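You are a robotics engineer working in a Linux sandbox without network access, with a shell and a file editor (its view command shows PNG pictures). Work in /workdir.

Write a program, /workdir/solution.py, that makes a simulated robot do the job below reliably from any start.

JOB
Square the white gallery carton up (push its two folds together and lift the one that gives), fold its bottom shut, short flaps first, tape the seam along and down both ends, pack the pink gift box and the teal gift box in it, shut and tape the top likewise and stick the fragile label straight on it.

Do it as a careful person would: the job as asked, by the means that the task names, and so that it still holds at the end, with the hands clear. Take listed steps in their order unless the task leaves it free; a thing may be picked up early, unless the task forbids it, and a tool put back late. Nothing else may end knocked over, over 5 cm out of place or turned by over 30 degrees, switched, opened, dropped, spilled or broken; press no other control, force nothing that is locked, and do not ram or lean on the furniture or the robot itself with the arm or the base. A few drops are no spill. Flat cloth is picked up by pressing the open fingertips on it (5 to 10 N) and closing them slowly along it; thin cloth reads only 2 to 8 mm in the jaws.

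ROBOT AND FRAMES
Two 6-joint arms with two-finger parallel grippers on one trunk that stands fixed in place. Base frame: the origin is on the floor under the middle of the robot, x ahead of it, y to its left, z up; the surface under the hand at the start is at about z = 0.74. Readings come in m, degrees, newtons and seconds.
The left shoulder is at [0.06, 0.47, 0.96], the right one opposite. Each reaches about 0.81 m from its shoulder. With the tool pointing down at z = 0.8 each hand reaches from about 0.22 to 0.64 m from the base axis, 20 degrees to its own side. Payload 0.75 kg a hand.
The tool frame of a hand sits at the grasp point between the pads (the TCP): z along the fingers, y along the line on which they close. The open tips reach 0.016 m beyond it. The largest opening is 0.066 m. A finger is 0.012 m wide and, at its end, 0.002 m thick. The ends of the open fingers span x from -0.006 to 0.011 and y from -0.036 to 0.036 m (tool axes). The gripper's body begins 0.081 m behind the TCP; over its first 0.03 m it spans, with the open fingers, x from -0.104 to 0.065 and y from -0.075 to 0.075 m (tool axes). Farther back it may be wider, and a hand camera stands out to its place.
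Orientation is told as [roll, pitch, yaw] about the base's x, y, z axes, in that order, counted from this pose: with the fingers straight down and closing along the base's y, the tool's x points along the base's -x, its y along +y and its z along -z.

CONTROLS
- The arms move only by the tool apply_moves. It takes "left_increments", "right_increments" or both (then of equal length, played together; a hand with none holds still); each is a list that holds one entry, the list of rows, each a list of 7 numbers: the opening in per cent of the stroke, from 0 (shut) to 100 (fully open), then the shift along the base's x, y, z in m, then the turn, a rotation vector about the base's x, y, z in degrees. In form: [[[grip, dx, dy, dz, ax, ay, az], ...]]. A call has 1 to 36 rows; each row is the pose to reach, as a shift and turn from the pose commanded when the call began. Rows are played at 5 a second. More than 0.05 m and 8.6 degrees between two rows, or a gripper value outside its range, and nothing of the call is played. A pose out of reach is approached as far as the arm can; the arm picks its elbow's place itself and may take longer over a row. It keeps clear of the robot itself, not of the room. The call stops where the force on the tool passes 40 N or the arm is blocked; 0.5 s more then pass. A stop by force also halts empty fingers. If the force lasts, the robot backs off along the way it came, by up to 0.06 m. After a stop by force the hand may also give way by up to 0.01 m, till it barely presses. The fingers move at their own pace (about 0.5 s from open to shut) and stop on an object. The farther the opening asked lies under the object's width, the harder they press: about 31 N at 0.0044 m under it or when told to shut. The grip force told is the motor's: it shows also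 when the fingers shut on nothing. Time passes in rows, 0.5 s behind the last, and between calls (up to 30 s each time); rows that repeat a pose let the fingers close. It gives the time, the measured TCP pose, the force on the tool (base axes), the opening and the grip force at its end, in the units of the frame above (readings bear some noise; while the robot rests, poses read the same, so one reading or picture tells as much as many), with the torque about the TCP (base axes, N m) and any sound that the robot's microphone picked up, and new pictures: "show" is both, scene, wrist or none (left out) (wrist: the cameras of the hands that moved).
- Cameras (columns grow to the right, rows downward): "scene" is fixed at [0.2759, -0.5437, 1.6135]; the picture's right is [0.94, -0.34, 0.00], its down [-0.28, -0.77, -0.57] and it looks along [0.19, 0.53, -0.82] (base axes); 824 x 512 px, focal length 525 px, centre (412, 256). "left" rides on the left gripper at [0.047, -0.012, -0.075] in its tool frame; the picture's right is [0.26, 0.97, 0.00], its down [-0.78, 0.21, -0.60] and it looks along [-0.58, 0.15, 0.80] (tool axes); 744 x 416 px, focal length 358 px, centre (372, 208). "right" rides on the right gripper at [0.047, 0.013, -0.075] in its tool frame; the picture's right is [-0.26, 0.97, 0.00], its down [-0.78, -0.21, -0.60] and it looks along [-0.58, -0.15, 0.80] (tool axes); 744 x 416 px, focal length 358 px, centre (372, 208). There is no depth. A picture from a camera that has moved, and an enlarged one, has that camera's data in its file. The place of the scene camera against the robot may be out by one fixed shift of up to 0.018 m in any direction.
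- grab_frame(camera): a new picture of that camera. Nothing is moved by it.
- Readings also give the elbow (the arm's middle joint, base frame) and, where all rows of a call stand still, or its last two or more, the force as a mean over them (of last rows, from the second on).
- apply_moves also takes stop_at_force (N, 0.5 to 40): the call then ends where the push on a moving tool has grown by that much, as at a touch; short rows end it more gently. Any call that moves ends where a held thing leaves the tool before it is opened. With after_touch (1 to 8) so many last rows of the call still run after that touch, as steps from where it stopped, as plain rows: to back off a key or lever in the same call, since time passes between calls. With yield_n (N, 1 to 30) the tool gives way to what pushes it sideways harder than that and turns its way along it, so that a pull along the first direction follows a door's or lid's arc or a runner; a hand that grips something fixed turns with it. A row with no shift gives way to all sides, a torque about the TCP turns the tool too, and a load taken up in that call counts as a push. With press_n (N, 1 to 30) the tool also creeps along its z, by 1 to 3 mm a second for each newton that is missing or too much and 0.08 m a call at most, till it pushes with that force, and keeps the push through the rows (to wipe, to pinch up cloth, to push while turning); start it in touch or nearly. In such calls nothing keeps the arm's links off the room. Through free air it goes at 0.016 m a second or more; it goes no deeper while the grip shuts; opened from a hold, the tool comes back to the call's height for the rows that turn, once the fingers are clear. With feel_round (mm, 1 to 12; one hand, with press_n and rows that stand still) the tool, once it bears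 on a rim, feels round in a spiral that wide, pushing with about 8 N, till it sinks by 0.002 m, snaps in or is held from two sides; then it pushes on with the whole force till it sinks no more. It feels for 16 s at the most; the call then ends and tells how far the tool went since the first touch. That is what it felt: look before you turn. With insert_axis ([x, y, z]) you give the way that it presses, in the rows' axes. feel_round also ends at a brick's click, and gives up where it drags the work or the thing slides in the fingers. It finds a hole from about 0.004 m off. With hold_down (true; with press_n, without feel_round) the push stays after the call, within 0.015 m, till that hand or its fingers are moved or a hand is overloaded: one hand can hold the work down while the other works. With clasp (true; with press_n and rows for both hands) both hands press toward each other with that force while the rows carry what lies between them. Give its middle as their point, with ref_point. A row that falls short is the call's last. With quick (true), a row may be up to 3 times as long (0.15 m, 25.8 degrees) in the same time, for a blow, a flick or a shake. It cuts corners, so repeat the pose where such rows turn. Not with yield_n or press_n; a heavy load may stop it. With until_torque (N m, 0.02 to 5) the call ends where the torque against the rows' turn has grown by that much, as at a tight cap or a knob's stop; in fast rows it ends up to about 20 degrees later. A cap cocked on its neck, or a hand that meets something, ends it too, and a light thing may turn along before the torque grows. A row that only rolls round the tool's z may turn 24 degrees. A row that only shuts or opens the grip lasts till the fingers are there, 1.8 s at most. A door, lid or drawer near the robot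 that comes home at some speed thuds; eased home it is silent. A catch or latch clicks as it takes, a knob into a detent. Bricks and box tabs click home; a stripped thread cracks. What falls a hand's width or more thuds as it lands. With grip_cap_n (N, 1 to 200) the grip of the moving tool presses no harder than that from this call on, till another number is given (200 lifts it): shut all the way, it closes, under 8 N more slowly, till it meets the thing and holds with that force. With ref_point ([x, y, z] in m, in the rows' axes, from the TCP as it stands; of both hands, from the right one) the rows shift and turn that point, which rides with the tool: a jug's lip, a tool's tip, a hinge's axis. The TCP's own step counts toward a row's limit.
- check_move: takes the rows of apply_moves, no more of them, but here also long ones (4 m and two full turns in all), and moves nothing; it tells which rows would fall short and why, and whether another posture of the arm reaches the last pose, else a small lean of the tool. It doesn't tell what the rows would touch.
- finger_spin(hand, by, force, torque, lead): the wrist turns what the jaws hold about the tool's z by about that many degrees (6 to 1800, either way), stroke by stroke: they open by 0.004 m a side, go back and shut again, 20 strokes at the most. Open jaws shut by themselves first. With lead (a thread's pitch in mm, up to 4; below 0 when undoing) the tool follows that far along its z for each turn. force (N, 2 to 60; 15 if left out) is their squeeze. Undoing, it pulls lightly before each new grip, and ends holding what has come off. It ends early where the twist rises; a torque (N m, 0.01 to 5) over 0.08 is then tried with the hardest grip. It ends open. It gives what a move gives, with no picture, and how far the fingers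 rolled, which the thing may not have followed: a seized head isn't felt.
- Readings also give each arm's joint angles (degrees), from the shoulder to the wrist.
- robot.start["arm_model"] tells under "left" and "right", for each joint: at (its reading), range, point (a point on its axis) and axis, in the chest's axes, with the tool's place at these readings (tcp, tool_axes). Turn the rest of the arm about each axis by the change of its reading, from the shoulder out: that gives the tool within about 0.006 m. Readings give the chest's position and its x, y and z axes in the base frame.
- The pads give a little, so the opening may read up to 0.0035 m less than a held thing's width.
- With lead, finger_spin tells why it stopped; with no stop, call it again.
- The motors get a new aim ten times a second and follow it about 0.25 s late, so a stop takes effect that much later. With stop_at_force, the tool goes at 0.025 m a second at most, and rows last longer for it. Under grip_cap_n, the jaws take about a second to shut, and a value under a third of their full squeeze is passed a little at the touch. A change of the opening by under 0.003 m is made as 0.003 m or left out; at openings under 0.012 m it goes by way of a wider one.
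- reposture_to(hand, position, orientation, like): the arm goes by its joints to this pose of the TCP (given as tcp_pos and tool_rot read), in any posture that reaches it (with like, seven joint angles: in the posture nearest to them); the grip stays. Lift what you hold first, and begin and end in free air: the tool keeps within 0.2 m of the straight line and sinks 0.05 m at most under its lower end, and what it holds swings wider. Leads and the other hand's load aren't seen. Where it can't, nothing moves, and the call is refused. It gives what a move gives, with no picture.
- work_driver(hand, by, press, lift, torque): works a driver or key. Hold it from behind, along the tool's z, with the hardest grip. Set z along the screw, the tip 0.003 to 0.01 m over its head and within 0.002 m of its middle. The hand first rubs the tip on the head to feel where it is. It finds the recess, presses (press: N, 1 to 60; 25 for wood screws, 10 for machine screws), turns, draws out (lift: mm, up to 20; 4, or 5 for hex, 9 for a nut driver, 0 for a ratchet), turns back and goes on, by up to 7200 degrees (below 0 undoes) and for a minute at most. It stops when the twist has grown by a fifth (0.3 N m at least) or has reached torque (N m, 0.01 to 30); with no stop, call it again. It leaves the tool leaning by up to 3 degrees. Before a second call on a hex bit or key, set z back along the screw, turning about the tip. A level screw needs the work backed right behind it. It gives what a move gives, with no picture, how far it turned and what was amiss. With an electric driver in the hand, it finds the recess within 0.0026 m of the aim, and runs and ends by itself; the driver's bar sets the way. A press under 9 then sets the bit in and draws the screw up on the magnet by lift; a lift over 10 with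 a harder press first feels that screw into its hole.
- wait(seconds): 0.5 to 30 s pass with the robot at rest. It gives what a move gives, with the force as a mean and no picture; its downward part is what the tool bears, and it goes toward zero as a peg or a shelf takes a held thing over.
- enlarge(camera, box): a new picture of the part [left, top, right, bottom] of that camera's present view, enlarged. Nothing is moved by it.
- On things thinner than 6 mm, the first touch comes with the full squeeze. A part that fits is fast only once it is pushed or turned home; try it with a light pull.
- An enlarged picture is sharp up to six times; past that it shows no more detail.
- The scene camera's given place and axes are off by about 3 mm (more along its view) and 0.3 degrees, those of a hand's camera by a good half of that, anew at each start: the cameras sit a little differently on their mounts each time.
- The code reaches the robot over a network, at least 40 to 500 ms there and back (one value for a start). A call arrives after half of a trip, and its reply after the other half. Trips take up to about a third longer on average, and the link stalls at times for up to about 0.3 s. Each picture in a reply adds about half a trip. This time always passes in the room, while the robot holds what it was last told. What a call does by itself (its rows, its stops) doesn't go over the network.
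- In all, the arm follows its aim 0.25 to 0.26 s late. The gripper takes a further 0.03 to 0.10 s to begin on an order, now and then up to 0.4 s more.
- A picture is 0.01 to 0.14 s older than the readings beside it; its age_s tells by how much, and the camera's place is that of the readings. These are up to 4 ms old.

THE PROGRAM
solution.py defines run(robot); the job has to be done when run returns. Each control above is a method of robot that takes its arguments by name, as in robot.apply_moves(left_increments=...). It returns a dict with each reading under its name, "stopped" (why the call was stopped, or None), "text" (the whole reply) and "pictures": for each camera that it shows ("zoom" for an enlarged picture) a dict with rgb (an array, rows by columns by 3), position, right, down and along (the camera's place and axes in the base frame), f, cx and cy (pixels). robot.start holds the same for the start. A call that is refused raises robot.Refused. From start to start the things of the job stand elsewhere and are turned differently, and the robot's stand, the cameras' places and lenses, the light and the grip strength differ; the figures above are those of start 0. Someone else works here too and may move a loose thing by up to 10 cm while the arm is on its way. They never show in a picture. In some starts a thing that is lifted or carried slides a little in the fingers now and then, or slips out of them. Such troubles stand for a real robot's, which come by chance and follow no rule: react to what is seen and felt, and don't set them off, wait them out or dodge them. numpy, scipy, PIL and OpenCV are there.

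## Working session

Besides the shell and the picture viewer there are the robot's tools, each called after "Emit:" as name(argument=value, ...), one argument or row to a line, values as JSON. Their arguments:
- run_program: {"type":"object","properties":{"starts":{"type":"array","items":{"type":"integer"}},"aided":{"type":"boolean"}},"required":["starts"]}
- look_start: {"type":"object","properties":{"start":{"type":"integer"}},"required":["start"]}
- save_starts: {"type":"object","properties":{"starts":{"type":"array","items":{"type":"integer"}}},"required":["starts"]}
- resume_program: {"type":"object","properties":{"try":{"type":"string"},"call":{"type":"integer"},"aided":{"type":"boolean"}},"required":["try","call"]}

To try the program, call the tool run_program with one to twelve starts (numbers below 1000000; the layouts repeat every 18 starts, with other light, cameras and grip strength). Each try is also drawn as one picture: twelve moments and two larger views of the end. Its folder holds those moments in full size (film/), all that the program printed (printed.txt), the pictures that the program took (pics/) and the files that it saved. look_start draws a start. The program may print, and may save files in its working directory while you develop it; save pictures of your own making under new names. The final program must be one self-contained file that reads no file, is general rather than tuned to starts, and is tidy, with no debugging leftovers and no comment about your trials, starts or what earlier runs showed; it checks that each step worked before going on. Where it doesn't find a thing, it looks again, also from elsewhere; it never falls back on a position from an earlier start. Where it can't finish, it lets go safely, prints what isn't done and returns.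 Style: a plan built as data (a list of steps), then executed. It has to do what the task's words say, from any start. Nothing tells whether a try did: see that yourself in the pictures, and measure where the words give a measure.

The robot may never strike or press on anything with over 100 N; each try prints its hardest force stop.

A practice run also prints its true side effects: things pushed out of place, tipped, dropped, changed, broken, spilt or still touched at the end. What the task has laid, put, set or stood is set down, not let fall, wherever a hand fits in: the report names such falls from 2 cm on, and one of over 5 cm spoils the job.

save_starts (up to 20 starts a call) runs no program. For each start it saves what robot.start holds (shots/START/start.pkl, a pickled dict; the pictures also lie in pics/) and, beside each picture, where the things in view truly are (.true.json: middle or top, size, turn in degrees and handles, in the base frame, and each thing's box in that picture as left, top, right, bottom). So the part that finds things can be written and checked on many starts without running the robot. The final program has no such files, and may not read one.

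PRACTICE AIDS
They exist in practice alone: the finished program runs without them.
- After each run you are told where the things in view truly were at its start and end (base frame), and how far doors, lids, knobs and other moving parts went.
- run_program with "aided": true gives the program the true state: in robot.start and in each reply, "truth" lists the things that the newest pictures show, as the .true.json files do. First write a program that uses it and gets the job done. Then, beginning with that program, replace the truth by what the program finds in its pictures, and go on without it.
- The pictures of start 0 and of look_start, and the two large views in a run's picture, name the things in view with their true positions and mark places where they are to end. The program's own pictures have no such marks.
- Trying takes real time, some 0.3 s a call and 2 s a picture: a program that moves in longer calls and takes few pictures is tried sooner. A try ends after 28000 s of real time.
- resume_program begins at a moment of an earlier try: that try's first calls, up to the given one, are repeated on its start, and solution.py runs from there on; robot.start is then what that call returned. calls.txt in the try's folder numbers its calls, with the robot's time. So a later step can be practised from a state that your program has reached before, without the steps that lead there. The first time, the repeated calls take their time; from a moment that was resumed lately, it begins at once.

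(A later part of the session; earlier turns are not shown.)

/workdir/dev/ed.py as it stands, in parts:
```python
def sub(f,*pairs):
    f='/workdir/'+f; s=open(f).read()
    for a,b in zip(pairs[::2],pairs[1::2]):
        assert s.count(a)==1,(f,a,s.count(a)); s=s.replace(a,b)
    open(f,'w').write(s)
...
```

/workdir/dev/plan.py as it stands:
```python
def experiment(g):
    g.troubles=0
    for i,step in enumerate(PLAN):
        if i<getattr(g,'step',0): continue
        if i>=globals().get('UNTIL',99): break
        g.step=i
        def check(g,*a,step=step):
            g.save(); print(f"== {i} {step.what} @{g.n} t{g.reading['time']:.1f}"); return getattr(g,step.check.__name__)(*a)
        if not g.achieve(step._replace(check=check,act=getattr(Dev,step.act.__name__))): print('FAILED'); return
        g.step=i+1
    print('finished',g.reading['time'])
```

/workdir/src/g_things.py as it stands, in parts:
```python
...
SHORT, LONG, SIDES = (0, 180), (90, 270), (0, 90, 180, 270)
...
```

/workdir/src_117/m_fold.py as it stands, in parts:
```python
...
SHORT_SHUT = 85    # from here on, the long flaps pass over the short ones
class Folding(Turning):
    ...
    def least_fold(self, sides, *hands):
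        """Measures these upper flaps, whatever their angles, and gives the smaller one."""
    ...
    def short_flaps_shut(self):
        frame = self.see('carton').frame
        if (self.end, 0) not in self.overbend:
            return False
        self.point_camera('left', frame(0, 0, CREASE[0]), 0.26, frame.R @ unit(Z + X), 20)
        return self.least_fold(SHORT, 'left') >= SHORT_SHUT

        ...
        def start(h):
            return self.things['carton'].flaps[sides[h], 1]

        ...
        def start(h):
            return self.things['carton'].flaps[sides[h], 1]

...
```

```bash
cd /workdir; dev/log - 150 200
```

```text
#### 123_start28
resumed (np.float64(0.0009), -122, '/workdir/runs/122_start28/st/398.pkl')
== 8 pack the pink gift box @398 t832.9
  see 400 carton 1v b0.98 s0.08 T[ 439 -272  792] psi115 up1.00 sk1 [14,0,0,1] [96,91,94,91] | d[0 3 1] r[0 0 0] sk0 [1,-1,-1,2] [0,-1,-3,1]
  see 401 pink g 1v b1.00 s0.33 T[412 -52 757] yaw-53.0 tilt0 d[-1  1  0] dyaw-0.7
   402 r packing_a_box [180]
  see 405 pink g 2v b1.00 s0.30 T[412 -52 757] yaw-53.0 tilt0 d[-1  1  0] dyaw-0.7
 dropping at 1.85 [ 432 -241  938]
  TEXT 417 ['heard: thud']
 fell 420 420 [ 443 -317  776] 78.0 90 [0.747, 0.805] in carton [-45  17 -17]
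pack the pink gift box: dev
   at 420 ['put_in:2431', 'go:1499', 'move:2803']
== 8 pack the pink gift box @422 t872.5
  see 424 carton 1v b0.98 s0.08 T[ 437 -281  792] psi114 up1.00 sk1 [14,0,0,0] [92,91,91,90] | d[0 3 1] r[0 0 0] sk0 [1,-1,0,2] [4,-1,0,1]
  see 428 pink g 1v b1.00 s0.16 T[ 443 -317  776] yaw78.0 tilt90 d[-13   2  -8] dyaw-0.4
== 9 pack the teal gift box @428 t885.2
  see 430 carton 1v b0.99 s0.08 T[ 437 -281  792] psi114 up1.00 sk1 [14,0,0,0] [92,90,91,90] | d[0 2 1] r[0 0 0] sk0 [1,1,1,1] [4,-1,0,1]
  see 432 teal g 1v b1.00 s0.13 T[470 209 757] yaw-83.0 tilt0 d[-2  2  0] dyaw-0.1
   433 l relaying_a_box [0, 30, -0.035]
  see 436 teal g 2v b1.00 s0.12 T[470 209 757] yaw-83.0 tilt0 d[-2  2  0] dyaw-0.1
== 9 pack the teal gift box @449 t918.9
  see 451 carton 1v b0.99 s0.08 T[ 437 -281  792] psi114 up1.00 sk1 [14,0,0,0] [92,90,91,90] | d[0 3 1] r[0 0 0] sk0 [1,-1,0,2] [4,-1,0,1]
  see 452 teal g 1v b0.83 s0.28 T[410 -51 757] yaw-54.0 tilt0 d[-1  0  0] dyaw-1.0
   453 r packing_a_box [180]
  see 455 teal g 2v b0.86 s0.26 T[410 -51 757] yaw-54.0 tilt0 d[-1  0  0] dyaw-1.0
 dropping at 2.0 [ 437 -278  938]
  TEXT 466 ['heard: thud']
 fell 470 470 [ 410 -232  764] -161.0 0 [0.747, 0.781] in carton [ 53   6 -29]
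pack the teal gift box: dev
   at 470 ['put_in:2431', 'go:1499', 'move:2803']
== 9 pack the teal gift box @472 t960.3
  see 474 carton 1v b0.99 s0.08 T[ 437 -280  792] psi114 up1.00 sk1 [14,0,0,0] [90,90,90,90] | d[0 3 1] r[0 0 0] sk0 [1,0,0,1] [6,-1,0,1]
  see 478 teal g 1v b0.96 s0.20 T[ 410 -232  764] yaw-161.0 tilt0 d[ 1  3 -7] dyaw0.1
== 10 stand the carton with its top up @478 t973.2
  see 480 carton 1v b0.99 s0.08 T[ 437 -280  792] psi114 up1.00 sk1 [14,0,0,0] [90,90,90,90] | d[0 3 1] r[0 0 0] sk0 [1,1,0,1] [6,-1,0,1]
   482 r carrying_the_carton [90, 1, 0, 0]
  see 485 carton 2v b0.96 s0.08 T[ 437 -280  792] psi114 up1.00 sk1 [14,0,0,0] [90,90,90,90] | d[-1  2  2] r[1 0 0] sk-0 [0,0,1,1] [6,-1,0,1]
== 10 stand the carton with its top up @496 t1002.4
  see 498 carton 1v b0.93 s0.11 T[ 422 -151  792] psi132 up1.00 sk1 [14,0,0,0] [90,90,90,90] | d[-1  2  1] r[0 0 0] sk0 [1,-1,0,1] [6,-1,1,1]
== 11 fold the short flaps of the top @497 t1004.5
  see 499 carton 1v b0.94 s0.10 T[ 422 -151  792] psi132 up1.00 sk1 [14,0,0,0] [90,90,90,90] | d[-1  2  1] r[0 0 0] sk0 [1,1,0,0] [6,-1,1,1]
   500 r folding_a_short_flap ['right', 90]
   502 l folding_a_short_flap ['left', 90]
  see 506 carton 3v b0.96 s0.08 T[ 422 -151  792] psi132 up1.00 sk1 [14,0,0,0] [90,90,90,90] | d[-1  2  1] r[0 0 1] sk-0 [-1,1,1,-1] [6,-1,1,1]
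== 11 fold the short flaps of the top @520 t1053.5
  see 522 carton 1v b1.00 s0.10 T[ 428 -150  792] psi132 up1.00 sk1 [87,0,72,0] [90,90,90,90] | d[-1  2  1] r[0 0 0] sk1 [4,-2,-3,1] [6,0,1,1]
  see 526 carton 2v b0.97 s0.05 T[ 428 -150  792] psi132 up1.00 sk1 [87,0,72,0] [90,90,90,90] | d[-1  0  1] r[0 0 0] sk0 [1,1,3,0] [6,0,1,1]
  fold 526 T[ 428 -150  792] psi132 up1.00 sk1 [87,0,72,0] [90,90,90,90] | d[-1  0  1] r[0 0 0] sk0 [1,1,3,0] [6,0,1,1]
   528 r folding_a_short_flap ['right', 90]
  see 531 carton 2v b1.00 s0.17 T[ 428 -150  792] psi132 up1.00 sk1 [87,0,72,0] [90,90,90,90] | d[-1  2  1] r[0 0 0] sk0 [3,-2,0,0] [6,0,1,1]
== 11 fold the short flaps of the top @543 t1106.0
  see 545 carton 1v b1.00 s0.10 T[ 441 -157  792] psi131 up1.00 sk1 [87,0,72,0] [90,90,90,90] | d[-1  1  1] r[0 0 0] sk0 [4,-2,-3,1] [6,0,1,1]
  see 549 carton 2v b0.97 s0.06 T[ 441 -157  792] psi131 up1.00 sk1 [87,0,72,0] [90,90,90,90] | d[-1  0  1] r[0 0 0] sk0 [1,1,3,0] [6,0,1,1]
  fold 549 T[ 441 -157  792] psi131 up1.00 sk1 [87,0,72,0] [90,90,90,90] | d[-1  0  1] r[0 0 0] sk0 [1,1,3,0] [6,0,1,1]
   551 r folding_a_short_flap ['right', 90]
  see 554 carton 2v b1.00 s0.18 T[ 441 -157  792] psi131 up1.00 sk1 [87,0,72,0] [90,90,90,90] | d[-1  2  1] r[0 0 0] sk0 [3,-1,1,0] [6,0,1,1]
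== 11 fold the short flaps of the top @565 t1156.5
  see 567 carton 1v b1.00 s0.10 T[ 456 -165  792] psi130 up1.00 sk1 [87,0,72,0] [90,90,90,90] | d[-1  2  1] r[0 0 0] sk1 [4,-2,-3,1] [6,0,1,1]
  see 571 carton 2v b0.97 s0.05 T[ 456 -165  792] psi130 up1.00 sk1 [87,0,72,0] [90,90,90,90] | d[-1  0  1] r[ 0 -1  0] sk1 [1,2,3,-1] [6,0,1,1]
  fold 571 T[ 456 -165  792] psi130 up1.00 sk1 [87,0,72,0] [90,90,90,90] | d[-2  1  1] r[0 0 0] sk1 [1,1,3,0] [6,0,1,1]
   573 r folding_a_short_flap ['right', 90]
  see 576 carton 2v b1.00 s0.19 T[ 456 -165  792] psi130 up1.00 sk1 [87,0,72,0] [90,90,90,90] | d[-1  2  1] r[0 0 0] sk0 [3,-2,0,0] [6,0,1,1]
== 11 fold the short flaps of the top @587 t1208.6
  see 589 carton 1v b1.00 s0.10 T[ 472 -173  792] psi128 up1.00 sk1 [87,0,72,0] [90,90,90,90] | d[-1  2  1] r[0 0 0] sk1 [4,-2,2,1] [6,0,1,1]
  see 593 carton 2v b0.97 s0.05 T[ 472 -173  792] psi128 up1.00 sk1 [87,0,72,0] [90,90,90,90] | d[-2  1  2] r[1 0 0] sk0 [1,2,2,0] [6,0,1,1]
  fold 593 T[ 472 -173  792] psi128 up1.00 sk1 [87,0,72,0] [90,90,90,90] | d[-2  1  2] r[1 0 0] sk0 [1,2,3,0] [6,0,1,1]
   595 r folding_a_short_flap ['right', 90]
  see 598 carton 2v b1.00 s0.22 T[ 472 -173  792] psi128 up1.00 sk1 [87,0,72,0] [90,90,90,90] | d[-1  2  2] r[1 0 0] sk0 [3,1,-2,-1] [6,0,1,1]
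== 11 fold the short flaps of the top @609 t1261.1
  see 611 carton 1v b1.00 s0.11 T[ 481 -180  792] psi127 up1.00 sk1 [87,0,72,0] [90,90,90,90] | d[-1  2  1] r[0 0 0] sk1 [4,-2,2,1] [6,0,1,1]
  see 615 carton 2v b0.97 s0.05 T[ 481 -180  792] psi127 up1.00 sk1 [87,0,72,0] [90,90,90,90] | d[-2  1  2] r[1 0 0] sk0 [1,2,3,0] [6,0,1,1]
  fold 615 T[ 481 -180  792] psi127 up1.00 sk1 [87,0,72,0] [90,90,90,90] | d[-2  0  1] r[0 0 0] sk0 [1,2,3,0] [6,0,1,1]
   617 r folding_a_short_flap ['right', 90]
  see 620 carton 2v b1.00 s0.22 T[ 481 -180  792] psi127 up1.00 sk1 [87,0,72,0] [90,90,90,90] | d[-1  2  1] r[0 1 0] sk0 [3,-2,-1,0] [6,0,1,1]
== 11 fold the short flaps of the top @629 t1312.0
  see 631 carton 1v b1.00 s0.11 T[ 493 -189  792] psi126 up1.00 sk1 [87,0,72,0] [90,90,90,90] | d[-1  2  1] r[0 0 0] sk1 [4,-2,2,1] [6,0,1,1]
  see 635 carton 2v b0.97 s0.05 T[ 493 -189  792] psi126 up1.00 sk1 [87,0,72,0] [90,90,90,90] | d[-1  1  2] r[1 0 0] sk1 [1,1,2,0] [6,0,1,1]
  fold 635 T[ 493 -189  792] psi126 up1.00 sk1 [87,0,72,0] [90,90,90,90] | d[-1  1  1] r[0 0 0] sk1 [0,2,3,0] [6,0,1,1]
FAILED
end call 635 real 547 cpu 43
```

```bash
cd /workdir; cat src/m_fold.py src/l_turn.py
```

```text
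# ------------------------------------------------------------ folding flaps

SHORT_SHUT = 85    # from here on, the long flaps pass over the short ones


class Folding(Turning):
    """Folds the upper flaps. Each has to go well past its place, since the card springs back."""

    def __init__(self, robot):
        super().__init__(robot)
        self.overbend = {}    # (end, side): the angle to which that short flap was last pushed

    def expect_flaps(self, angles):
        self.things['carton'] = self.things['carton'].bent({(side, 1): angle for side, angle in angles.items()})

    def least_fold(self, sides, *hands):
        """Measures these upper flaps, whatever their angles, and gives the smaller one."""
        if not self.glance('carton', *hands):
            self.see('carton')
            self.glance('carton', *hands)
        carton = self.things['carton']
        for side in sides:
            angles = range(-6, 112 if side in SHORT else 91, 3)
            carton = max((carton.bent({(side, 1): angle}) for angle in angles), key=lambda c: evidence(c, self.views))
        self.things['carton'] = Fit(carton.varied, carton.spread, self.views, (0.005, 0.003)).thing
        return min(self.things['carton'].flaps[side, 1] for side in sides)

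    def short_flaps_shut(self):
        frame = self.see('carton').frame
        if (self.end, 0) not in self.overbend:
            return False
        self.point_camera('left', frame(0, 0, CREASE[0]), 0.26, frame.R @ unit(Z + X), 20)
        return self.least_fold(SHORT, 'left') >= SHORT_SHUT

    def fold_short_flaps(self):
        carton = self.things['carton']
        if self.end == 'bottom' and max(carton.flaps[side, 1] for side in SHORT) < 15:
            self.break_crease()
        else:
            self.squeeze_short_flaps()

    def break_crease(self):
        """Bends one short flap by a pinch; that keeps the open tube from shearing flat."""
        def pinch(side, roll, lean, angle):
            return self.things['carton'].flap(side, 1, angle) @ Frame(Z * 0.06, rx(lean) @ tool_axes(-Z, X * roll))

        def bending_a_flap(*option):
            start = self.things['carton'].flaps[option[0], 1]
            return [pinch(*option, start) + Z * 0.05] + [pinch(*option, a) for a in np.linspace(start, 50, 6)]

        where, = self.close_in('carton', Way('right', bending_a_flap, [
            (side, roll, lean) for lean in (0, 15, -15) for side in (180, 0) for roll in (1, -1)], 0.03))
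        path = bending_a_flap(*where)
        self.go('right', path[1], 0.015)
        self.go('right', 0.0, hold=3, options={'grip_cap_n': 20})
        self.go('right', path[2:], 0.008, turn=4, hold=2)
        self.go('right', [pinch(*where, 40), pinch(*where, 28)], 0.008, turn=4)
        self.go('right', 0.03, hold=2)
        self.go('right', backed(self.aim('right'), 0.06))
        self.expect_flaps({where[0]: 26})

    def squeeze_short_flaps(self):
        """Each hand pushes its flap in with one finger, then squeezes the crease between flap and wall."""
        sides, leans = {'right': 180, 'left': 0}, {'right': 0, 'left': 16}

        def at(h, angle, roll, out=0.0):
            def course(*values):
                return np.interp(angle, [0, 30, 60, 90, 110, 135, 160, 175], values)
            carton = self.things['carton']
            wall = carton.wall(sides[h])
            pitch = course(32, 25, 15, 8, 4, 0, 0, 0) + leans[h] * course(0.5, 0.6, 0.8, 1, 1, 1, 1, 1)
            R, opening = wall.R @ aimed(180, pitch, roll), course(50, 55, 63, 66, 65, 48, 20, 10) / 1000
            point = carton.flap(sides[h], 1, angle)(CARD / 2 + out + 0.002 * max(0, cosd(angle)), 0,
                                                    course(56, 56, 54, 50, 47, 42, 38, 36) / 1000)
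            return placed(point - R[:, 0] * 0.01, R, fingertip(-np.sign(R[:, 1] @ wall.R[:, 0]), opening)), opening

        def pushing(h, angle):
            frame, opening = at(h, angle, rolls[h])
            return self.pressing(h, frame, -Z * 4 * sind(angle) * ramp(angle - start(h), 0, 20)), opening

        def start(h):
            return self.things['carton'].flaps[sides[h], 1]

        def folding_a_short_flap(h, roll):
            return ([at(h, start(h), roll, 0.02)[0] + Z * (0.04 + 0.04 * sind(start(h)))]
                    + [at(h, angle, roll)[0] for angle in np.linspace(start(h), 175, 10)])

        if max(map(start, sides)) > 45:
            del sides[max(sides, key=start)]
        rolls = dict(self.close_in('carton', *[Way(h, folding_a_short_flap, [(h, 90), (h, -90)], 0.055, (other(h),))
                                               for h in sides]))
        ends = {}
        for h, side in sides.items():
            last = self.overbend.get((self.end, side))
            ends[h] = 163 if last is None else min(175, last + 2 * max(0, 89 - start(h)))
            self.overbend[self.end, side] = ends[h]
        self.move(0.01, **{h: at(h, start(h), rolls[h], 0.008) for h in sides})
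        self.settle(*sides)
        self.move(0.006, hold=1, options={'grip_cap_n': FULL_GRIP},
                  **{h: [pushing(h, a) for a in np.linspace(start(h), ends[h], 30)] for h in sides})
        self.call('wait', seconds=9)
        self.move(0.01, hold=1, **{h: [at(h, a, rolls[h]) for a in np.linspace(ends[h], 75, 10)] for h in sides})
        self.move(**{h: self.aim(h) + Z * 0.08 for h in sides})
        self.expect_flaps({side: 88 for side in sides.values()})

    def long_flaps_folded(self):
        return self.least_fold(LONG) > 36

    def fold_long_flaps(self):
        """Both hands lay the long flaps flat; they spring half open till the tape holds them."""
        sides = {'right': 90, 'left': 270}

        def at(h, angle, roll, yaw, out=0.0):
            carton = self.things['carton']
            point = carton.flap(sides[h], 1, angle)(CARD / 2 + 0.002 + out, 0, 0.056 - 0.008 * angle / 90)
            return placed(point, carton.wall(sides[h]).R @ aimed(180 + yaw, 55 - angle / 9, roll), TIP)

        def start(h):
            return self.things['carton'].flaps[sides[h], 1]

        def folding_a_long_flap(h, option):
            return [at(h, start(h), *option, 0.025) + Z * 0.02] + [at(h, a, *option) for a in np.linspace(start(h), 90, 7)]

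        options = [(roll, yaw) for yaw in (0, 20, -20, 40, -40, 55, -55) for roll in (0, 90, -90, 180)]
        ways = dict(self.close_in('carton', *[Way(h, folding_a_long_flap, [(h, o) for o in options], 0.0, (other(h),))
                                              for h in sides]))
        self.move(0.01, **{h: at(h, start(h), *ways[h], 0.006) for h in sides})
        self.settle(*sides)
        self.move(0.006, hold=1, **{h: [at(h, a, *ways[h]) for a in np.linspace(start(h), 92, 19)] for h in sides})
        self.call('wait', seconds=6)
        self.move(0.008, **{h: [at(h, a, *ways[h]) for a in range(90, 39, -10)] + [at(h, 40, *ways[h], 0.03)] for h in sides})
        self.expect_flaps({side: 46 for side in LONG})


# --------------------------------------------------------- turning the carton

FOLDING_PLACE = Frame(vec(0.42, -0.15, 0), rz(133))    # where both hands reach all flaps and the whole seam
FILLING_PLACE = Frame(vec(0.44, -0.27, 0), rz(115))    # where the right hand reaches into it
LID = 0.053    # the outside of the shut flaps, above the carton's middle


class Turning(Squaring):
    """Stands the carton on either end at a place of work."""

    def __init__(self, robot):
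        super().__init__(robot)
        self.end = 'bottom'    # the end toward which the carton's z points

    def stands(self, end, place):
        if end != self.end:
            self.end, self.things['carton'] = end, self.things['carton'].from_other_end()
        carton = self.things['carton'] = self.see('carton').facing(place.R[:, 0])
        return carton.frame.near(place + Z * carton.frame.p[2], 0.012, 4)

    def stand(self, end, place):
        if self.things['carton'].frame.R[2, 2] < -0.7:
            self.tip_over()
        else:
            self.carry(place)

    def low_way(self, goal, clearance):
        """Frames that take the carton to the goal, just clear of the table."""
        carton = self.things['carton']
        return [carton.at(carton.frame.toward(goal, t)).on_table().frame + Z * clearance for t in np.linspace(0, 1, 9)]

    def carry(self, place):
        """Takes the carton by a flap and the wall under it, and stands it at the place."""
        clearance = 0.002 if self.things['carton'].frame.R[2, 2] > 0.7 else 0.025

        def carrying_the_carton(side, roll, lean, turn):
            carton = self.things['carton']
            grip = carton.wall(side) @ Frame(Z * 0.056, rx(lean) @ tool_axes(-Z, X * roll))
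            held = carton.frame.inverse() @ grip
            way = [frame @ held for frame in self.low_way(place @ Frame(Z * 0, rz(turn)), clearance)]
            down = way[-1] - Z * (clearance - 0.001)
            return [backed(grip, 0.1), grip] + way + [down, backed(down, 0.1)]

        def options():
            carton = self.things['carton']
            sides = [side for side in LONG + SHORT if carton.wall(side).R[2, 0] > -0.5 and carton.flaps[side, 1] < 12]
            turns = [turn for turn in (0, 180) if self.room('carton', self.low_way(
                place @ Frame(Z * 0, rz(turn)), clearance)[2:]) > 0.005]
            return [(side, roll, lean, turn) for side in sides for lean in (0, 15, -15) for roll in (1, -1) for turn in turns]

        path = carrying_the_carton(*self.close_in('carton', Way('right', carrying_the_carton, options, 0.03))[0])
        self.go('right', path[1], 0.015)
        self.take('right', 'carton', (0.0005, 0.008))
        self.go('right', path[2:-2], 0.015, turn=4)
        self.go('right', path[-2], 0.006)
        self.release('right', 0.03)
        self.go('right', path[-1])

    def tip_over(self):
        """Lays the carton that stands on its open flaps on a long wall, those flaps toward the robot.
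        The right hand pushes a short flap aside to take the near long flap by its end."""
        opening, inward = 0.028, 0.034

        def lower():
            return self.things['carton'].from_other_end().facing(FOLDING_PLACE.R[:, 0])

        def steady(yaw, pitch, roll, height=0.0):
            frame = lower().frame
            return placed(frame(0, 0, LID + height), frame.R @ aimed(yaw, pitch, roll), TIP)

        def steadying_the_carton(*option):
            return [steady(*option, 0.04), steady(*option)]

        def at_flap(depth):
            carton = lower()
            y = carton.frame.local(carton.flap(90, -1)(0, 0, 0.04))[1]
            return placed(carton.frame(-0.1035 + depth, y, -0.096), carton.frame.R @ aimed(0, 55), LEAD)

        def way(x, y):
            turn = lower().frame.inverse() @ self.things['carton'].frame
            return self.low_way(Frame(vec(x, y, 0), rz(90) @ rx(90)) @ turn, 0.012)

        def tipping_the_carton(x, y):
            held = self.things['carton'].frame.inverse() @ at_flap(inward)
            frames = [frame @ held for frame in way(x, y)]
            down = frames[-1] - Z * 0.012
            return [at_flap(-0.025), at_flap(0), at_flap(inward)] + frames + [down, down - Y * 0.06]

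        def options():
            return [(x, y) for y in (-0.1, -0.13, -0.16) for x in (0.46, 0.48) if self.room('carton', way(x, y)) > 0.008]

        place, where = self.close_in('carton', Way('right', tipping_the_carton, options, opening), Way(
            'left', steadying_the_carton,
            [(yaw, pitch, roll) for pitch in (60, 45) for yaw in (180, 160) for roll in (0, 180)], 0.05))
        path = tipping_the_carton(*place)
        self.go('left', steady(*where, 0.004), 0.01)
        self.press('left', steady(*where), -Z * 15)
        self.go('right', path[2], 0.004, hold=1)
        self.settle('right')
        self.take('right', 'carton', (0.0005, 0.008))
        self.lift_off('left', 0.06)
        self.things['carton'] = self.carried('right')
        self.rest('left')
        self.go('right', path[3], 0.008)
        self.go('right', path[4:-2], 0.015, turn=4)
        self.go('right', path[-2], 0.008)
        self.release('right', opening)
        self.go('right', path[-1], 0.01)
        carton = self.things['carton']
        self.things['carton'] = carton.bent({(max(SHORT, key=lambda side: -carton.wall(side).p[1]), 1): 18})
```

```bash
cd /workdir; cat src/n_tape.py
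```

```text
# ------------------------------------------------------------------- taping

GUN_GRIP = vec(-0.042, -0.017, 0)
GUN_TAIL, GUN_NOSE = vec(-0.136, -0.017, 0), vec(0.155, -0.017, 0)    # held by its tail, the gun swings freely
GUN_SLANTS = [(lean, pitch) for lean in (0, 7, -7) for pitch in (35, 44, 27, 19, 10)]    # of the hand that takes it
GUN_SUNK = Frame(GUN_GRIP, aimed(0, 54, 180))    # lifted, the gun sinks till its handle meets the hand
GUN_PLAY = 0.005, 0.001, 0.005, 1, 5, 3    # how far it may shift and turn in the fingers
GUN_TWISTED = 0.0243    # the opening of the fingers
TRAILING = 18    # with this lean the roller follows the hand like a caster
GUN_PARKED = -0.54    # no farther left than this, it is clear of the carton's way
OVER_END, OVER_TOP = LENGTH / 2 + CARD + ROLLER_RADIUS, LID + ROLLER_RADIUS    # the roller's axis, in touch


class Taping(Folding):
    """Runs a strip up the far end wall, along the seam and down the near end wall."""

    def __init__(self, robot):
        super().__init__(robot)
        self.gun_home = None
        self.strips = {'bottom': 0, 'top': 0}    # each further strip is pressed on harder

    def take_gun(self):
        def taking_the_gun(lean, pitch):
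            grip = self.things['gun'].frame @ Frame(GUN_GRIP, rx(lean) @ aimed(0, pitch, 180))
            return [backed(grip, 0.07), grip, grip + Z * 0.06, grip + Z * 0.15]

        if 'gun' not in self.things:
            return
        way = Way('right', taking_the_gun, GUN_SLANTS, STROKE)
        try:
            option, = self.close_in('gun', way)
        except NoPosture:
            self.right_gun()
            option, = self.close_in('gun', way)
        path = taking_the_gun(*option)
        self.gun_home = self.gun_home or self.things['gun'].frame
        self.go('right', path[1], 0.015)
        self.settle('right')
        self.take('right', 'gun', (0.016, 0.025), 16)
        self.go('right', path[2:], 0.012)
        self.go('right', 0.0, hold=2, options={'grip_cap_n': FULL_GRIP})
        self.hold('right', 'gun', self.held['right'].thing, GUN_SUNK)

    def right_gun(self):
        """Takes a gun that lies badly by the end of its handle, lets it hang from there, and lays it down anew."""
        def raising(gun, roll, low, high):
            """The hand, while it raises the lying gun onto its nose and off the table."""
            nose, axis = gun(GUN_NOSE) * vec(1, 1, 0) + Z * TABLE_TOP, np.cross(Z, gun.R[:, 0])
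            arc = [Frame(nose + spin(axis * 84 * t) @ (gun(GUN_TAIL) - nose),
                         aimed(heading(gun.R[:, 1]) - 90, low + (high - low) * t, roll)) for t in np.linspace(0, 1, 8)]
            return [backed(arc[0], 0.07), *arc, arc[-1] + Z * 0.03]

        def place(turn):
            return Frame(vec(0.46, GUN_PARKED, self.things['gun'].frame.p[2]), rz(turn))

        def righting_the_gun(turn, roll, low, high, way):
            gun = self.things['gun'].frame
            up, down = raising(gun, roll, low, high), raising(place(turn), roll, 0, 45)
            start, spot = heading(gun.R[:, 1]) - 90, vec(0.42, GUN_PARKED, down[-1].p[2])
            turning = [Frame(spot, aimed(yaw, 0, roll)) for yaw in start + np.linspace(0, (turn - start) % 360 - way, 7)]
            return up + turning + down[::-1]

        option, = self.close_in('gun', Way('right', righting_the_gun, list(itertools.product(
            (0, 25), (0, 180), (0, 20, -20, 40, -40), (0, 25, -25, 50, -50), (0, 360))), STROKE))
        path, goal = righting_the_gun(*option), place(option[0])
        self.go('right', path[1], 0.015)
        self.settle('right')
        self.take('right', 'gun', (0.014, 0.025), 16)
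        self.go('right', path[2:-2], 0.012)
        self.go('right', path[-2] + Z * 0.002, 0.008, hold=2)
        self.release('right', STROKE, goal)
        self.go('right', path[-1])

    def see_gun(self):
        _, gun, grip = self.held['right']
        self.hold('right', 'gun', gun, grip + Y * (GUN_GRIP[1] - grip.p[1]))
        return self.see_held('right', GUN_PLAY, ('scene', 'left'), (0, -10, 10, -20))

    def lay_gun(self, place):
        """The nose touches down first, and the handle turns level in the fingers."""
        def laying_the_gun(lean, pitch):
            grip = place @ Frame(self.held['right'].grip.p * vec(1, 1, 0), rx(lean) @ aimed(0, pitch, 180))
            return [grip + Z * 0.15, grip + Z * 0.06, grip + Z * 0.002, backed(grip, 0.07)]

        path = laying_the_gun(*self.approach('right', laying_the_gun, GUN_SLANTS, None, ('table',)))
        self.go('right', path[1:3], 0.008, hold=2, options={'grip_cap_n': 16})
        self.release('right', STROKE, place)
        self.go('right', path[3])

    def gun_is_home(self):
        return self.see('gun').frame.near(self.gun_home, 0.025, 12)

    def return_gun(self):
        self.take_gun()
        self.lay_gun(self.gun_home)

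    def is_taped(self):
        """Each short piece of the strip has to show in some view; the tape's gloss can hide it from one."""
        if not self.strips[self.end]:
            return False
        frame = self.see('carton').level()
        pieces = ([frame @ Frame(vec(x, 0, LID)) for x in np.linspace(-0.094, 0.094, 12)]
                  + [frame @ Frame(vec(way * (LENGTH / 2 + CARD), 0, z), ry(90 * way))
                     for way in (-1, 1) for z in (0.008, 0.025, 0.041)])
        points = np.array([piece(grid((-0.003, 0.003), (-0.015, 0.015), 0.006)) for piece in pieces])
        taped = np.zeros(len(pieces), bool)
        for camera, way in (('scene', 0), ('right', -1), ('left', 1)):
            if camera == 'scene':
                self.clear_view(points.reshape(-1, 3))
                view = self.picture(camera, 'carton', points.reshape(-1, 3))
            else:
                view = self.look(camera, 'carton', frame(0.08 * way, 0, 0.04), 0.24, frame.R @ unit(Z + X * way), 20)
                self.rest(camera)
            facing = np.array([unit(view.frame.p - piece.p) @ piece.R[:, 2] > 0.35 for piece in pieces])
            shown = view.shows(points.reshape(-1, 3)).reshape(points.shape[:2])
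            taped |= facing & ((shown * view.likeness('tape', view.project(points))).mean(1) > 0.7)
            if taped[:12].sum() < 4:
                self.least_fold(LONG)
                break
        return taped.all()

    def tape(self):
        def hold(roll, pitch, height=0.0):
            frame = self.things['carton'].frame
            return placed(frame(0.066, 0, LID + height), frame.R @ aimed(180, pitch, roll), TIP)

        def holding_the_flaps(*option):
            return [hold(*option, height) for height in (0.075, 0.03, 0)]

        self.take_gun()
        where, = self.close_in('carton', Way('left', holding_the_flaps, [
            (roll, pitch) for pitch in (45, 55) for roll in (0, 180)], STROKE))
        self.go('left', [hold(*where, 0.04), hold(*where, 0.015)], 0.005)
        self.press('left', hold(*where), -Z * 14)
        if abs(self.things['carton'].frame.local(self.pose('left')(TIP))[2] - LID) > 0.008:
            raise Trouble('the long flaps are not held down')
        self.expect_flaps({side: 90 for side in LONG})
        self.glance('carton', 'left')
        self.strips[self.end] += 1
        for leg in (self.tape_far_wall, self.tape_seam, self.tape_near_wall):
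            try:
                leg(min(1.4, 0.8 + 0.2 * self.strips[self.end]))
            except Slipped:
                raise
            except Trouble:
                with contextlib.suppress(Trouble):
                    self.come_off(0.015, OVER_TOP + 0.015)
                raise
        self.lift_off('left', 0.06)
        self.rest('left')
        home = self.gun_home
        self.lay_gun(home + Y * min(0, GUN_PARKED - home.p[1]) if self.end == 'bottom' else home)

    def nose(self, x, z, lean, twist=0, force=Z * 0):
        """The hand that has the gun's roller at this place of the carton, pushing with this force.
        The gun leans toward the near end; under load it twists in the fingers."""
        frame, grip = self.things['carton'].level(), self.held['right'].grip
        gun = placed(vec(x, 0, z), ry(lean) @ np.column_stack([-Z, -X, Y]), GUN_ROLLER)
        hand = frame @ gun @ grip.turned(rz(-twist), grip.p)
        return self.pressing('right', hand, frame.R @ force, grip.local(GUN_ROLLER)) if force.any() else hand

    def roller(self, twist=0):
        """Where the roller is, in the carton's frame."""
        grip = self.held['right'].grip
        return self.things['carton'].level().local(self.pose('right')(grip.turned(rz(-twist), grip.p).local(GUN_ROLLER)))

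    def roll(self, *frames):
        """Moves the gun in short pieces; the fingers are forced open if it catches."""
        for frame in frames:
            self.go('right', frame, 0.004, turn=3)
            if self.width('right') > GUN_TWISTED:
                raise Trouble('the gun has caught on the carton')

    def roll_to(self, x, z, lean, twist, force):
        """Rolls to a place under load, and makes up what the arm misses it by along the face."""
        aim = place = vec(x, 0, z)
        for _ in range(3):
            self.roll(self.nose(aim[0], aim[2], lean, twist, force))
            miss = (place - self.roller(twist)) * np.abs(np.cross(unit(force), Y))
            if np.abs(miss).max() < 0.004:
                return
            aim = aim + np.clip(0.8 * miss, -0.01, 0.01)

    def hover(self, *place):
        """Brings the roller exactly to a place in the air."""
        self.see_gun()
        self.roll(self.nose(*place))
        self.settle('right')

    def come_off(self, outward, height):
        """Takes the roller from where it truly is out from a wall, and up to this height."""
        (x, _, z), pose, frame = self.roller(), self.pose('right'), self.things['carton'].level()
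        outward *= np.sign(x) * (abs(x) > LENGTH / 2 and z < OVER_TOP)
        self.go('right', [pose + frame.R @ vec(outward, 0, up) for up in (0.004, max(0.01, height - z))], 0.006)

    def steepest(self, path, leans):
        """The first of these leans at which the right hand follows the path with ease."""
        ranking = self.choose('right', path, [(lean,) for lean in leans], None, ('carton', 'left'), free_start=False)
        return max((lean for score, (lean,), _ in ranking if score > min(0.4, 0.9 * ranking[0][0])), key=abs)

    def tape_far_wall(self, push):
        def starting_the_strip(lean):
            return [self.nose(-OVER_END - 0.025, 0.025, lean), self.nose(-OVER_END - 0.006, -0.002, lean),
                    self.nose(-OVER_END, 0.05, lean, 3), self.nose(-0.1, OVER_TOP, 0), self.nose(0, OVER_TOP, TRAILING)]

        lean = self.steepest(starting_the_strip, range(-58, -36, 3))
        self.approach('right', starting_the_strip, [(lean,)], None, ('carton', 'left'))
        if not self.see_gun():
            raise Trouble('the gun was not seen in the hand')
        self.hover(-OVER_END - 0.006, 0, lean)
        for z in (0.002, 0.023, 0.04):
            self.roll_to(-OVER_END, z, lean, 2.5, X * 7 * push)
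        self.come_off(0.004, OVER_TOP + 0.008)
        self.roll(self.nose(-OVER_END, OVER_TOP + 0.014, -25), self.nose(-0.095, OVER_TOP + 0.016, TRAILING))

    def tape_seam(self, push):
        """Halfway, the tape holds the flaps, and the left hand makes way."""
        def along(*xs):
            self.roll(*[self.nose(x, top, TRAILING, 0, force) for x in xs])

        self.hover(-0.086, OVER_TOP + 0.006, TRAILING)
        self.roll(self.nose(-0.086, OVER_TOP - 0.008, TRAILING))
        top, force = np.clip(self.roller()[2], OVER_TOP - 0.008, OVER_TOP + 0.004), -Z * 10 * push
        self.roll_to(-0.092, top, TRAILING, 0.5, force)
        if self.roller()[2] < top - 0.008:
            raise Trouble('the gun has run off the carton')
        along(-0.07, -0.038, -0.005)
        self.go('left', [self.pose('left') + self.things['carton'].level().R @ vec(x, 0, z)
                         for x, z in ((0, 0.005), (0.02, 0.025))], 0.01)
        self.rest('left')
        along(0.03, 0.065)
        self.roll_to(0.095, top, TRAILING, 0.5, force)
        self.roll(self.nose(0.098, top + 0.01, 35))

    def steady_carton(self, lean):
        """The left hand presses on the carton beside the tape, clear of the gun's way down the near wall.
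        Its fingers stand on edge; their thin ends would dig into the card."""
        frame = self.things['carton'].level()

        def steadying_the_carton(x, y, yaw, pitch, roll):
            steady = placed(frame(x, y, LID), frame.R @ aimed(yaw, pitch, roll), TIP)
            return [steady + Z * 0.03, steady]

        way = [self.nose(OVER_END, z, angle) for z, angle in ((0.05, lean), (0, lean), (0, 35))]
        swept = [self.own_boxes('right', q) for q in self.arms['right'].follow([self.aim('right')] + way, self.goal['right'])]
        with self.keeping_clear(swept):
            _, steady = steadying_the_carton(*self.approach('left', steadying_the_carton, list(itertools.product(
                (0.05, 0.025, 0), (-0.045, -0.052), (130, 120, 140), (50, 60), (180, 0))), 0.0))
        self.go('left', steady + Z * 0.008, 0.01)
        self.press('left', steady, -Z * 14)

    def tape_near_wall(self, push):
        """The roller sets in as high as it holds without climbing the corner. At the end the gun tips back onto its blade."""
        def ending_the_strip(lean):
            return [self.nose(OVER_END + 0.008, z, lean) for z in (OVER_TOP + 0.008, 0)]

        lean, force = self.steepest(ending_the_strip, range(75, 50, -3)), -X * 8 * push
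        self.roll(self.nose(0.105, OVER_TOP + 0.008, lean), self.nose(OVER_END + 0.008, OVER_TOP, lean))
        self.steady_carton(lean)
        self.hover(OVER_END + 0.006, 0.05, lean)
        for top in (0.044, 0.037, 0.03, 0.023):
            self.roll(self.nose(OVER_END + 0.006, top, lean), self.nose(OVER_END - 0.003, top, lean),
                      self.nose(OVER_END, top, lean, -1.5, force))
            if self.roller(-1.5)[0] > OVER_END - 0.011:
                break
            self.roll(self.nose(OVER_END - 0.015, OVER_TOP, lean), self.nose(OVER_END + 0.008, OVER_TOP, lean))
        for z in (top - 0.018, top - 0.038):
            self.roll_to(OVER_END, z, lean, -2, force)
        self.roll(*[self.nose(OVER_END, z, angle, 0, -X * 2) for angle in (lean, 35)])
        self.go('right', [self.nose(OVER_END + 0.03, z, 30), self.nose(OVER_END + 0.03, 0.12, 20)], 0.01)
```

```bash
cd /workdir; cat > /tmp/e2.py <<'E'
exec(open('/workdir/dev/ed.py').read())
sub('src/m_fold.py','''    def short_flaps_shut(self):
        frame''','''    def short_flaps_shut(self):
        """A flap that goes no farther, though pushed again and again, is left for the long flaps to press down."""
        frame''',
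'''        return self.least_fold(SHORT, 'left') >= SHORT_SHUT
''','''        stubborn = max(self.overbend[self.end, side] for side in SHORT) > 200
        return self.least_fold(SHORT, 'left') >= (60 if stubborn else SHORT_SHUT)
''',
'''            ends[h] = 163 if last is None else min(175, last + 2 * max(0, 89 - start(h)))
            self.overbend[self.end, side] = ends[h]
''','''            self.overbend[self.end, side] = 163 if last is None else last + np.clip(2 * (89 - start(h)), 0, 20)
            ends[h] = min(175, self.overbend[self.end, side])
''',
'''the angle to which that short flap was last pushed''','''the angle at which the last push on that short flap aimed''')
E
python3 /tmp/e2.py; dev/mk dev/plan.py PATIENCE=9
```

```text
built
```

Emit:
resume_program(
  try="123_start28",
  call=520,
  aided=true,
)

```text
start 28: the program ran to its end; ended at 1229 s after 72 calls; force stops 0; side effects: pk rose was dropped, not set down; pk coral was dropped, not set down; pink gift box was let fall 14 cm into its place; teal gift box was let fall 17 cm into its place; picture: runs/124_start28/film.png
truly, at the start (base frame, m): white gallery carton middle [0.47, -0.07, 0.742], turned -90.0 degrees; pink gift box middle [0.384, 0.211, 0.757], turned -86.0 degrees; white gallery carton inside top [0.425, -0.07, 0.813], turned -90.0 degrees; teal gift box middle [0.47, 0.209, 0.757], turned -83.0 degrees; fragile label middle [0.586, 0.203, 0.815], turned -84.0 degrees; white gallery carton left bottom flap middle [0.388, -0.04, 0.748], turned to 0.0 degrees (shut 90.0, open 0.0); white gallery carton front bottom flap middle [0.384, -0.07, 0.742], turned to 0.0 degrees (shut 90.0, open 0.0); white gallery carton back bottom flap middle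 [0.384, -0.21, 0.751], turned to 0.0 degrees (shut 90.0, open 0.0); white gallery carton left wall middle [0.47, -0.04, 0.748], turned to 2.0 degrees (shut 90.0, open 0.0); label feeder middle [0.612, 0.205, 0.777], turned -84.0 degrees; white gallery carton right bottom flap middle [0.388, -0.24, 0.744], turned to -0.0 degrees (shut 90.0, open 0.0); white gallery carton back wall middle [0.47, -0.21, 0.751], turned to 178.0 degrees (shut 90.0, open 0.0); white gallery carton right wall middle [0.47, -0.24, 0.744], turned to 2.0 degrees (shut 90.0, open 0.0); white gallery carton left top flap middle [0.552, -0.04, 0.748], turned to 0.0 degrees (shut 90.0, open 0.0); white gallery carton front top flap middle [0.556, -0.07, 0.742], turned to 0.0 degrees (shut 90.0, open 0.0); white gallery carton back top flap middle [0.556, -0.21, 0.751], turned to 0.0 degrees (shut 90.0, open 0.0)
truly, at the end (base frame, m): white gallery carton middle [0.507, -0.117, 0.792], turned -50.0 degrees; pink gift box middle [0.469, -0.198, 0.775], turned 94.0 degrees; teal gift box middle [0.412, -0.123, 0.764], turned -145.0 degrees; fragile label middle [0.586, 0.203, 0.815], turned -84.0 degrees; white gallery carton back top flap middle [0.398, -0.211, 0.879], turned to -0.4 degrees (shut 90.0, open 0.0); white gallery carton back wall middle [0.398, -0.21, 0.792], turned to 90.7 degrees (shut 90.0, open 0.0); white gallery carton left top flap middle [0.41, -0.113, 0.841], turned to 86.7 degrees (shut 90.0, open 0.0); white gallery carton right top flap middle [0.496, -0.216, 0.85], turned to 71.9 degrees (shut 90.0, open 0.0); label feeder middle [0.612, 0.205, 0.777], turned -84.0 degrees; white gallery carton front top flap middle [0.507, -0.117, 0.879], turned to 0.2 degrees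 (shut 90.0, open 0.0); white gallery carton left wall middle [0.387, -0.086, 0.792], turned to 89.3 degrees (shut 90.0, open 0.0)
truly, parts that move: white gallery carton left bottom flap turns from 90 (shut) to 0 (open) degrees: 0 at the start, 0 to 95.6 on the way, 89.7 at the end; white gallery carton front bottom flap turns from 90 (shut) to 0 (open) degrees: 0 at the start, 0 to 90.7 on the way, 90 at the end; white gallery carton back bottom flap turns from 90 (shut) to 0 (open) degrees: 0 at the start, 0 to 90.1 on the way, 90 at the end; white gallery carton left wall turns from 90 (shut) to 0 (open) degrees: 2 at the start, 2 to 89.3 on the way, 89.3 at the end; white gallery carton right bottom flap turns from 90 (shut) to 0 (open) degrees: -0 at the start, -0 to 94 on the way, 89.7 at the end; white gallery carton back wall turns from 90 (shut) to 0 (open) degrees: 178 at the start, 90.7 to 178 on the way, 90.7 at the end; white gallery carton right wall turns from 90 (shut) to 0 (open) degrees: 2 at the start, 2 to 89.3 on the way, 89.3 at the end; white gallery carton left top flap turns from 90 (shut) to 0 (open) degrees: 0 at the start, 0 to 144 on the way, 86.7 at the end
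```

```bash
cd /workdir; dev/log - 150 180
```

```text
#### 124_start28
resumed (np.float64(0.0011), -123, '/workdir/runs/123_start28/st/520.pkl')
== 11 fold the short flaps of the top @520 t1053.5
  see 522 carton 1v b1.00 s0.10 T[ 428 -150  792] psi132 up1.00 sk1 [87,0,72,0] [90,90,90,90] | d[-1  2  1] r[0 0 0] sk0 [4,-1,-4,1] [6,0,1,1]
  see 526 carton 2v b0.97 s0.06 T[ 428 -150  792] psi132 up1.00 sk1 [87,0,72,0] [90,90,90,90] | d[-1  0  1] r[0 0 0] sk0 [1,1,3,0] [6,0,1,1]
  fold 526 T[ 428 -150  792] psi132 up1.00 sk1 [87,0,72,0] [90,90,90,90] | d[-1  0  1] r[0 0 0] sk0 [1,1,3,0] [6,0,1,1]
   528 r folding_a_short_flap ['right', 90]
  see 531 carton 2v b1.00 s0.17 T[ 428 -150  792] psi132 up1.00 sk1 [87,0,72,0] [90,90,90,90] | d[-1  2  1] r[0 0 0] sk0 [3,-2,0,0] [6,0,1,1]
== 11 fold the short flaps of the top @545 t1108.5
  see 547 carton 1v b1.00 s0.10 T[ 441 -156  792] psi131 up1.00 sk1 [87,0,72,0] [90,90,90,90] | d[-1  1  1] r[0 0 0] sk1 [4,-2,2,1] [6,0,1,1]
  see 551 carton 2v b0.97 s0.05 T[ 441 -156  792] psi131 up1.00 sk1 [87,0,72,0] [90,90,90,90] | d[-1  1  1] r[0 0 0] sk0 [1,0,3,0] [6,0,1,1]
  fold 551 T[ 441 -156  792] psi131 up1.00 sk1 [87,0,72,0] [90,90,90,90] | d[-1  1  1] r[0 0 0] sk0 [1,1,3,0] [6,0,1,1]
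   553 r folding_a_short_flap ['right', 90]
  see 556 carton 2v b1.00 s0.19 T[ 441 -156  792] psi131 up1.00 sk1 [87,0,72,0] [90,90,90,90] | d[-1  2  1] r[0 0 0] sk0 [3,-1,-4,0] [6,0,1,1]
== 11 fold the short flaps of the top @567 t1160.1
  see 569 carton 1v b1.00 s0.10 T[ 453 -164  792] psi130 up1.00 sk1 [87,0,72,0] [90,90,90,90] | d[-1  2  1] r[0 0 0] sk1 [4,-2,-4,1] [6,0,1,1]
  see 573 carton 2v b0.97 s0.04 T[ 453 -164  792] psi130 up1.00 sk1 [87,0,72,0] [90,90,90,90] | d[-2  1  2] r[1 0 0] sk1 [1,2,2,-1] [6,0,1,1]
  fold 573 T[ 453 -164  792] psi130 up1.00 sk1 [87,0,72,0] [90,90,90,90] | d[-1  0  1] r[0 0 0] sk1 [1,2,3,-1] [6,0,1,1]
== 12 fold the long flaps of the top @571 t1167.7
  see 574 carton 1v b1.00 s0.10 T[ 453 -164  792] psi130 up1.00 sk1 [87,0,72,0] [90,90,90,90] | d[-1  2  1] r[0 0 0] sk0 [4,-2,3,1] [6,0,1,1]
  fold 574 T[ 453 -164  792] psi130 up1.00 sk1 [87,0,72,0] [90,90,90,90] | d[-1  2  1] r[0 0 0] sk0 [4,-2,1,1] [6,0,1,1]
   576 r folding_a_long_flap ['right', (90, 20)]
fold the long flaps of the top: the left hand has no posture for folding a long flap
   at 576 ['close_in:1506', 'approach:2742', 'approach:803', 'choose:783']
== 12 fold the long flaps of the top @578 t1188.8
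  see 580 carton 1v b1.00 s0.10 T[ 452 -164  792] psi130 up1.00 sk1 [87,0,72,0] [90,90,90,90] | d[0 3 2] r[-1  1  0] sk0 [3,-3,1,1] [6,0,1,1]
  fold 580 T[ 452 -164  792] psi130 up1.00 sk1 [87,0,72,0] [90,90,90,90] | d[-1  2  1] r[0 0 0] sk0 [4,-2,2,1] [6,0,1,1]
   581 r folding_a_long_flap ['right', (90, 20)]
fold the long flaps of the top: the left hand has no posture for folding a long flap
   at 581 ['close_in:1506', 'approach:2742', 'approach:803', 'choose:783']
== 12 fold the long flaps of the top @582 t1201.4
  see 584 carton 1v b1.00 s0.10 T[ 452 -164  792] psi130 up1.00 sk1 [87,0,72,0] [90,90,90,90] | d[-1  2  1] r[0 0 0] sk0 [4,-2,2,1] [6,0,1,1]
  fold 584 T[ 452 -164  792] psi130 up1.00 sk1 [87,0,72,0] [90,90,90,90] | d[-1  2  1] r[0 0 0] sk0 [4,-2,2,1] [6,0,1,1]
   585 r folding_a_long_flap ['right', (90, 20)]
fold the long flaps of the top: the left hand has no posture for folding a long flap
   at 585 ['close_in:1506', 'approach:2742', 'approach:803', 'choose:783']
== 12 fold the long flaps of the top @586 t1214.0
  see 588 carton 1v b1.00 s0.09 T[ 452 -164  792] psi130 up1.00 sk1 [87,0,72,0] [90,90,90,90] | d[0 2 1] r[0 0 0] sk0 [3,1,3,0] [6,0,1,1]
  fold 588 T[ 452 -164  792] psi130 up1.00 sk1 [87,0,72,0] [90,90,90,90] | d[-1  2  1] r[0 0 0] sk1 [4,-2,1,1] [6,0,1,1]
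   589 r folding_a_long_flap ['right', (90, 20)]
fold the long flaps of the top: the left hand has no posture for folding a long flap
   at 589 ['close_in:1506', 'approach:2742', 'approach:803', 'choose:783']
== 12 fold the long flaps of the top @590 t1226.7
  see 592 carton 1v b1.00 s0.10 T[ 452 -164  792] psi130 up1.00 sk1 [87,0,72,0] [90,90,90,90] | d[0 2 1] r[0 0 0] sk0 [3,1,4,0] [6,0,1,1]
  fold 592 T[ 452 -164  792] psi130 up1.00 sk1 [87,0,72,0] [90,90,90,90] | d[-1  2  1] r[0 0 0] sk0 [4,-2,3,1] [6,0,1,1]
FAILED
end call 592 real 210 cpu 31
```

```bash
cd /workdir; for d in runs/11[2-6]_*; do echo -n "$d: "; dev/log $(basename $d) 5000 150 | grep -A1 -E "^== (5|12) " | grep -E "see [0-9]+ carton" | sed -E 's/.*T\[ *([0-9-]+) +([0-9-]+).*psi([0-9-]+).*/(\1,\2,\3)/' | tr '\n' ' '; echo; done
```

```text
runs/112_start18: (431,-152,135) (435,-149,133) (428,-151,133) (431,-150,135) 
runs/112_start19: (421,-151,134) (427,-145,131) (428,-150,133) (431,-149,135) 
runs/112_start21: 
runs/112_start22: (424,-153,133) (428,-148,130) (423,-156,132) (427,-155,134) 
runs/112_start23: (431,-155,134) (437,-151,134) (431,-155,133) (430,-155,133) 
runs/112_start29: (425,-151,134) (430,-148,133) (423,-150,132) (428,-148,134) 
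runs/112_start30: (423,-152,135)   see 228 carton 1v b1.00 s0.12 no truth [ 430 -146  861] psi134 up1.00 sk-2 [97,46,100,46] [1,1,0,0] (419,-151,132) (425,-150,135) 
runs/112_start31: (419,-151,134) (423,-147,134) (421,-156,133) (422,-156,134) 
runs/112_start33: (434,-157,130) (439,-151,128) (430,-151,132) (429,-151,133) 
runs/112_start35: (420,-149,133) (426,-145,131) (422,-149,133) (426,-148,134) 
runs/114_start31: 
runs/115_start23: 
runs/116_start20: (424,-151,134) (429,-147,132) (424,-149,133) (423,-149,134) 
runs/116_start21: (431,-150,135)   see 228 carton 1v b0.95 s0.09 no truth [ 431 -157  862] psi133 up1.00 sk-1 [101,44,93,46] [1,0,1,0] (427,-147,133)   see 543 carton 1v b1.00 s0.12 no truth [ 424 -154  794] psi132 up1.00 sk3 [102,44,84,44] [93,90,102,90] 
runs/116_start24: (417,-154,133) (424,-147,131) (420,-156,132) (423,-156,134) 
runs/116_start25: (433,-146,135) (431,-147,136) (432,-154,132) (435,-153,134) 
runs/116_start26: (418,-148,134) (422,-145,132) 
runs/116_start27: (429,-159,134) (433,-154,132) (423,-154,133) (427,-153,135) 
runs/116_start28: (423,-158,133) (430,-152,133) (427,-152,133) (430,-152,135) 
runs/116_start32: (430,-146,136) (426,-146,139) (425,-152,132) (430,-151,134) 
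runs/116_start34: (414,-146,134) (416,-144,133) (418,-149,133) (421,-148,136) 
runs/116_start48: (417,-157,133) (422,-152,131) (420,-152,133) (420,-152,133) 
```

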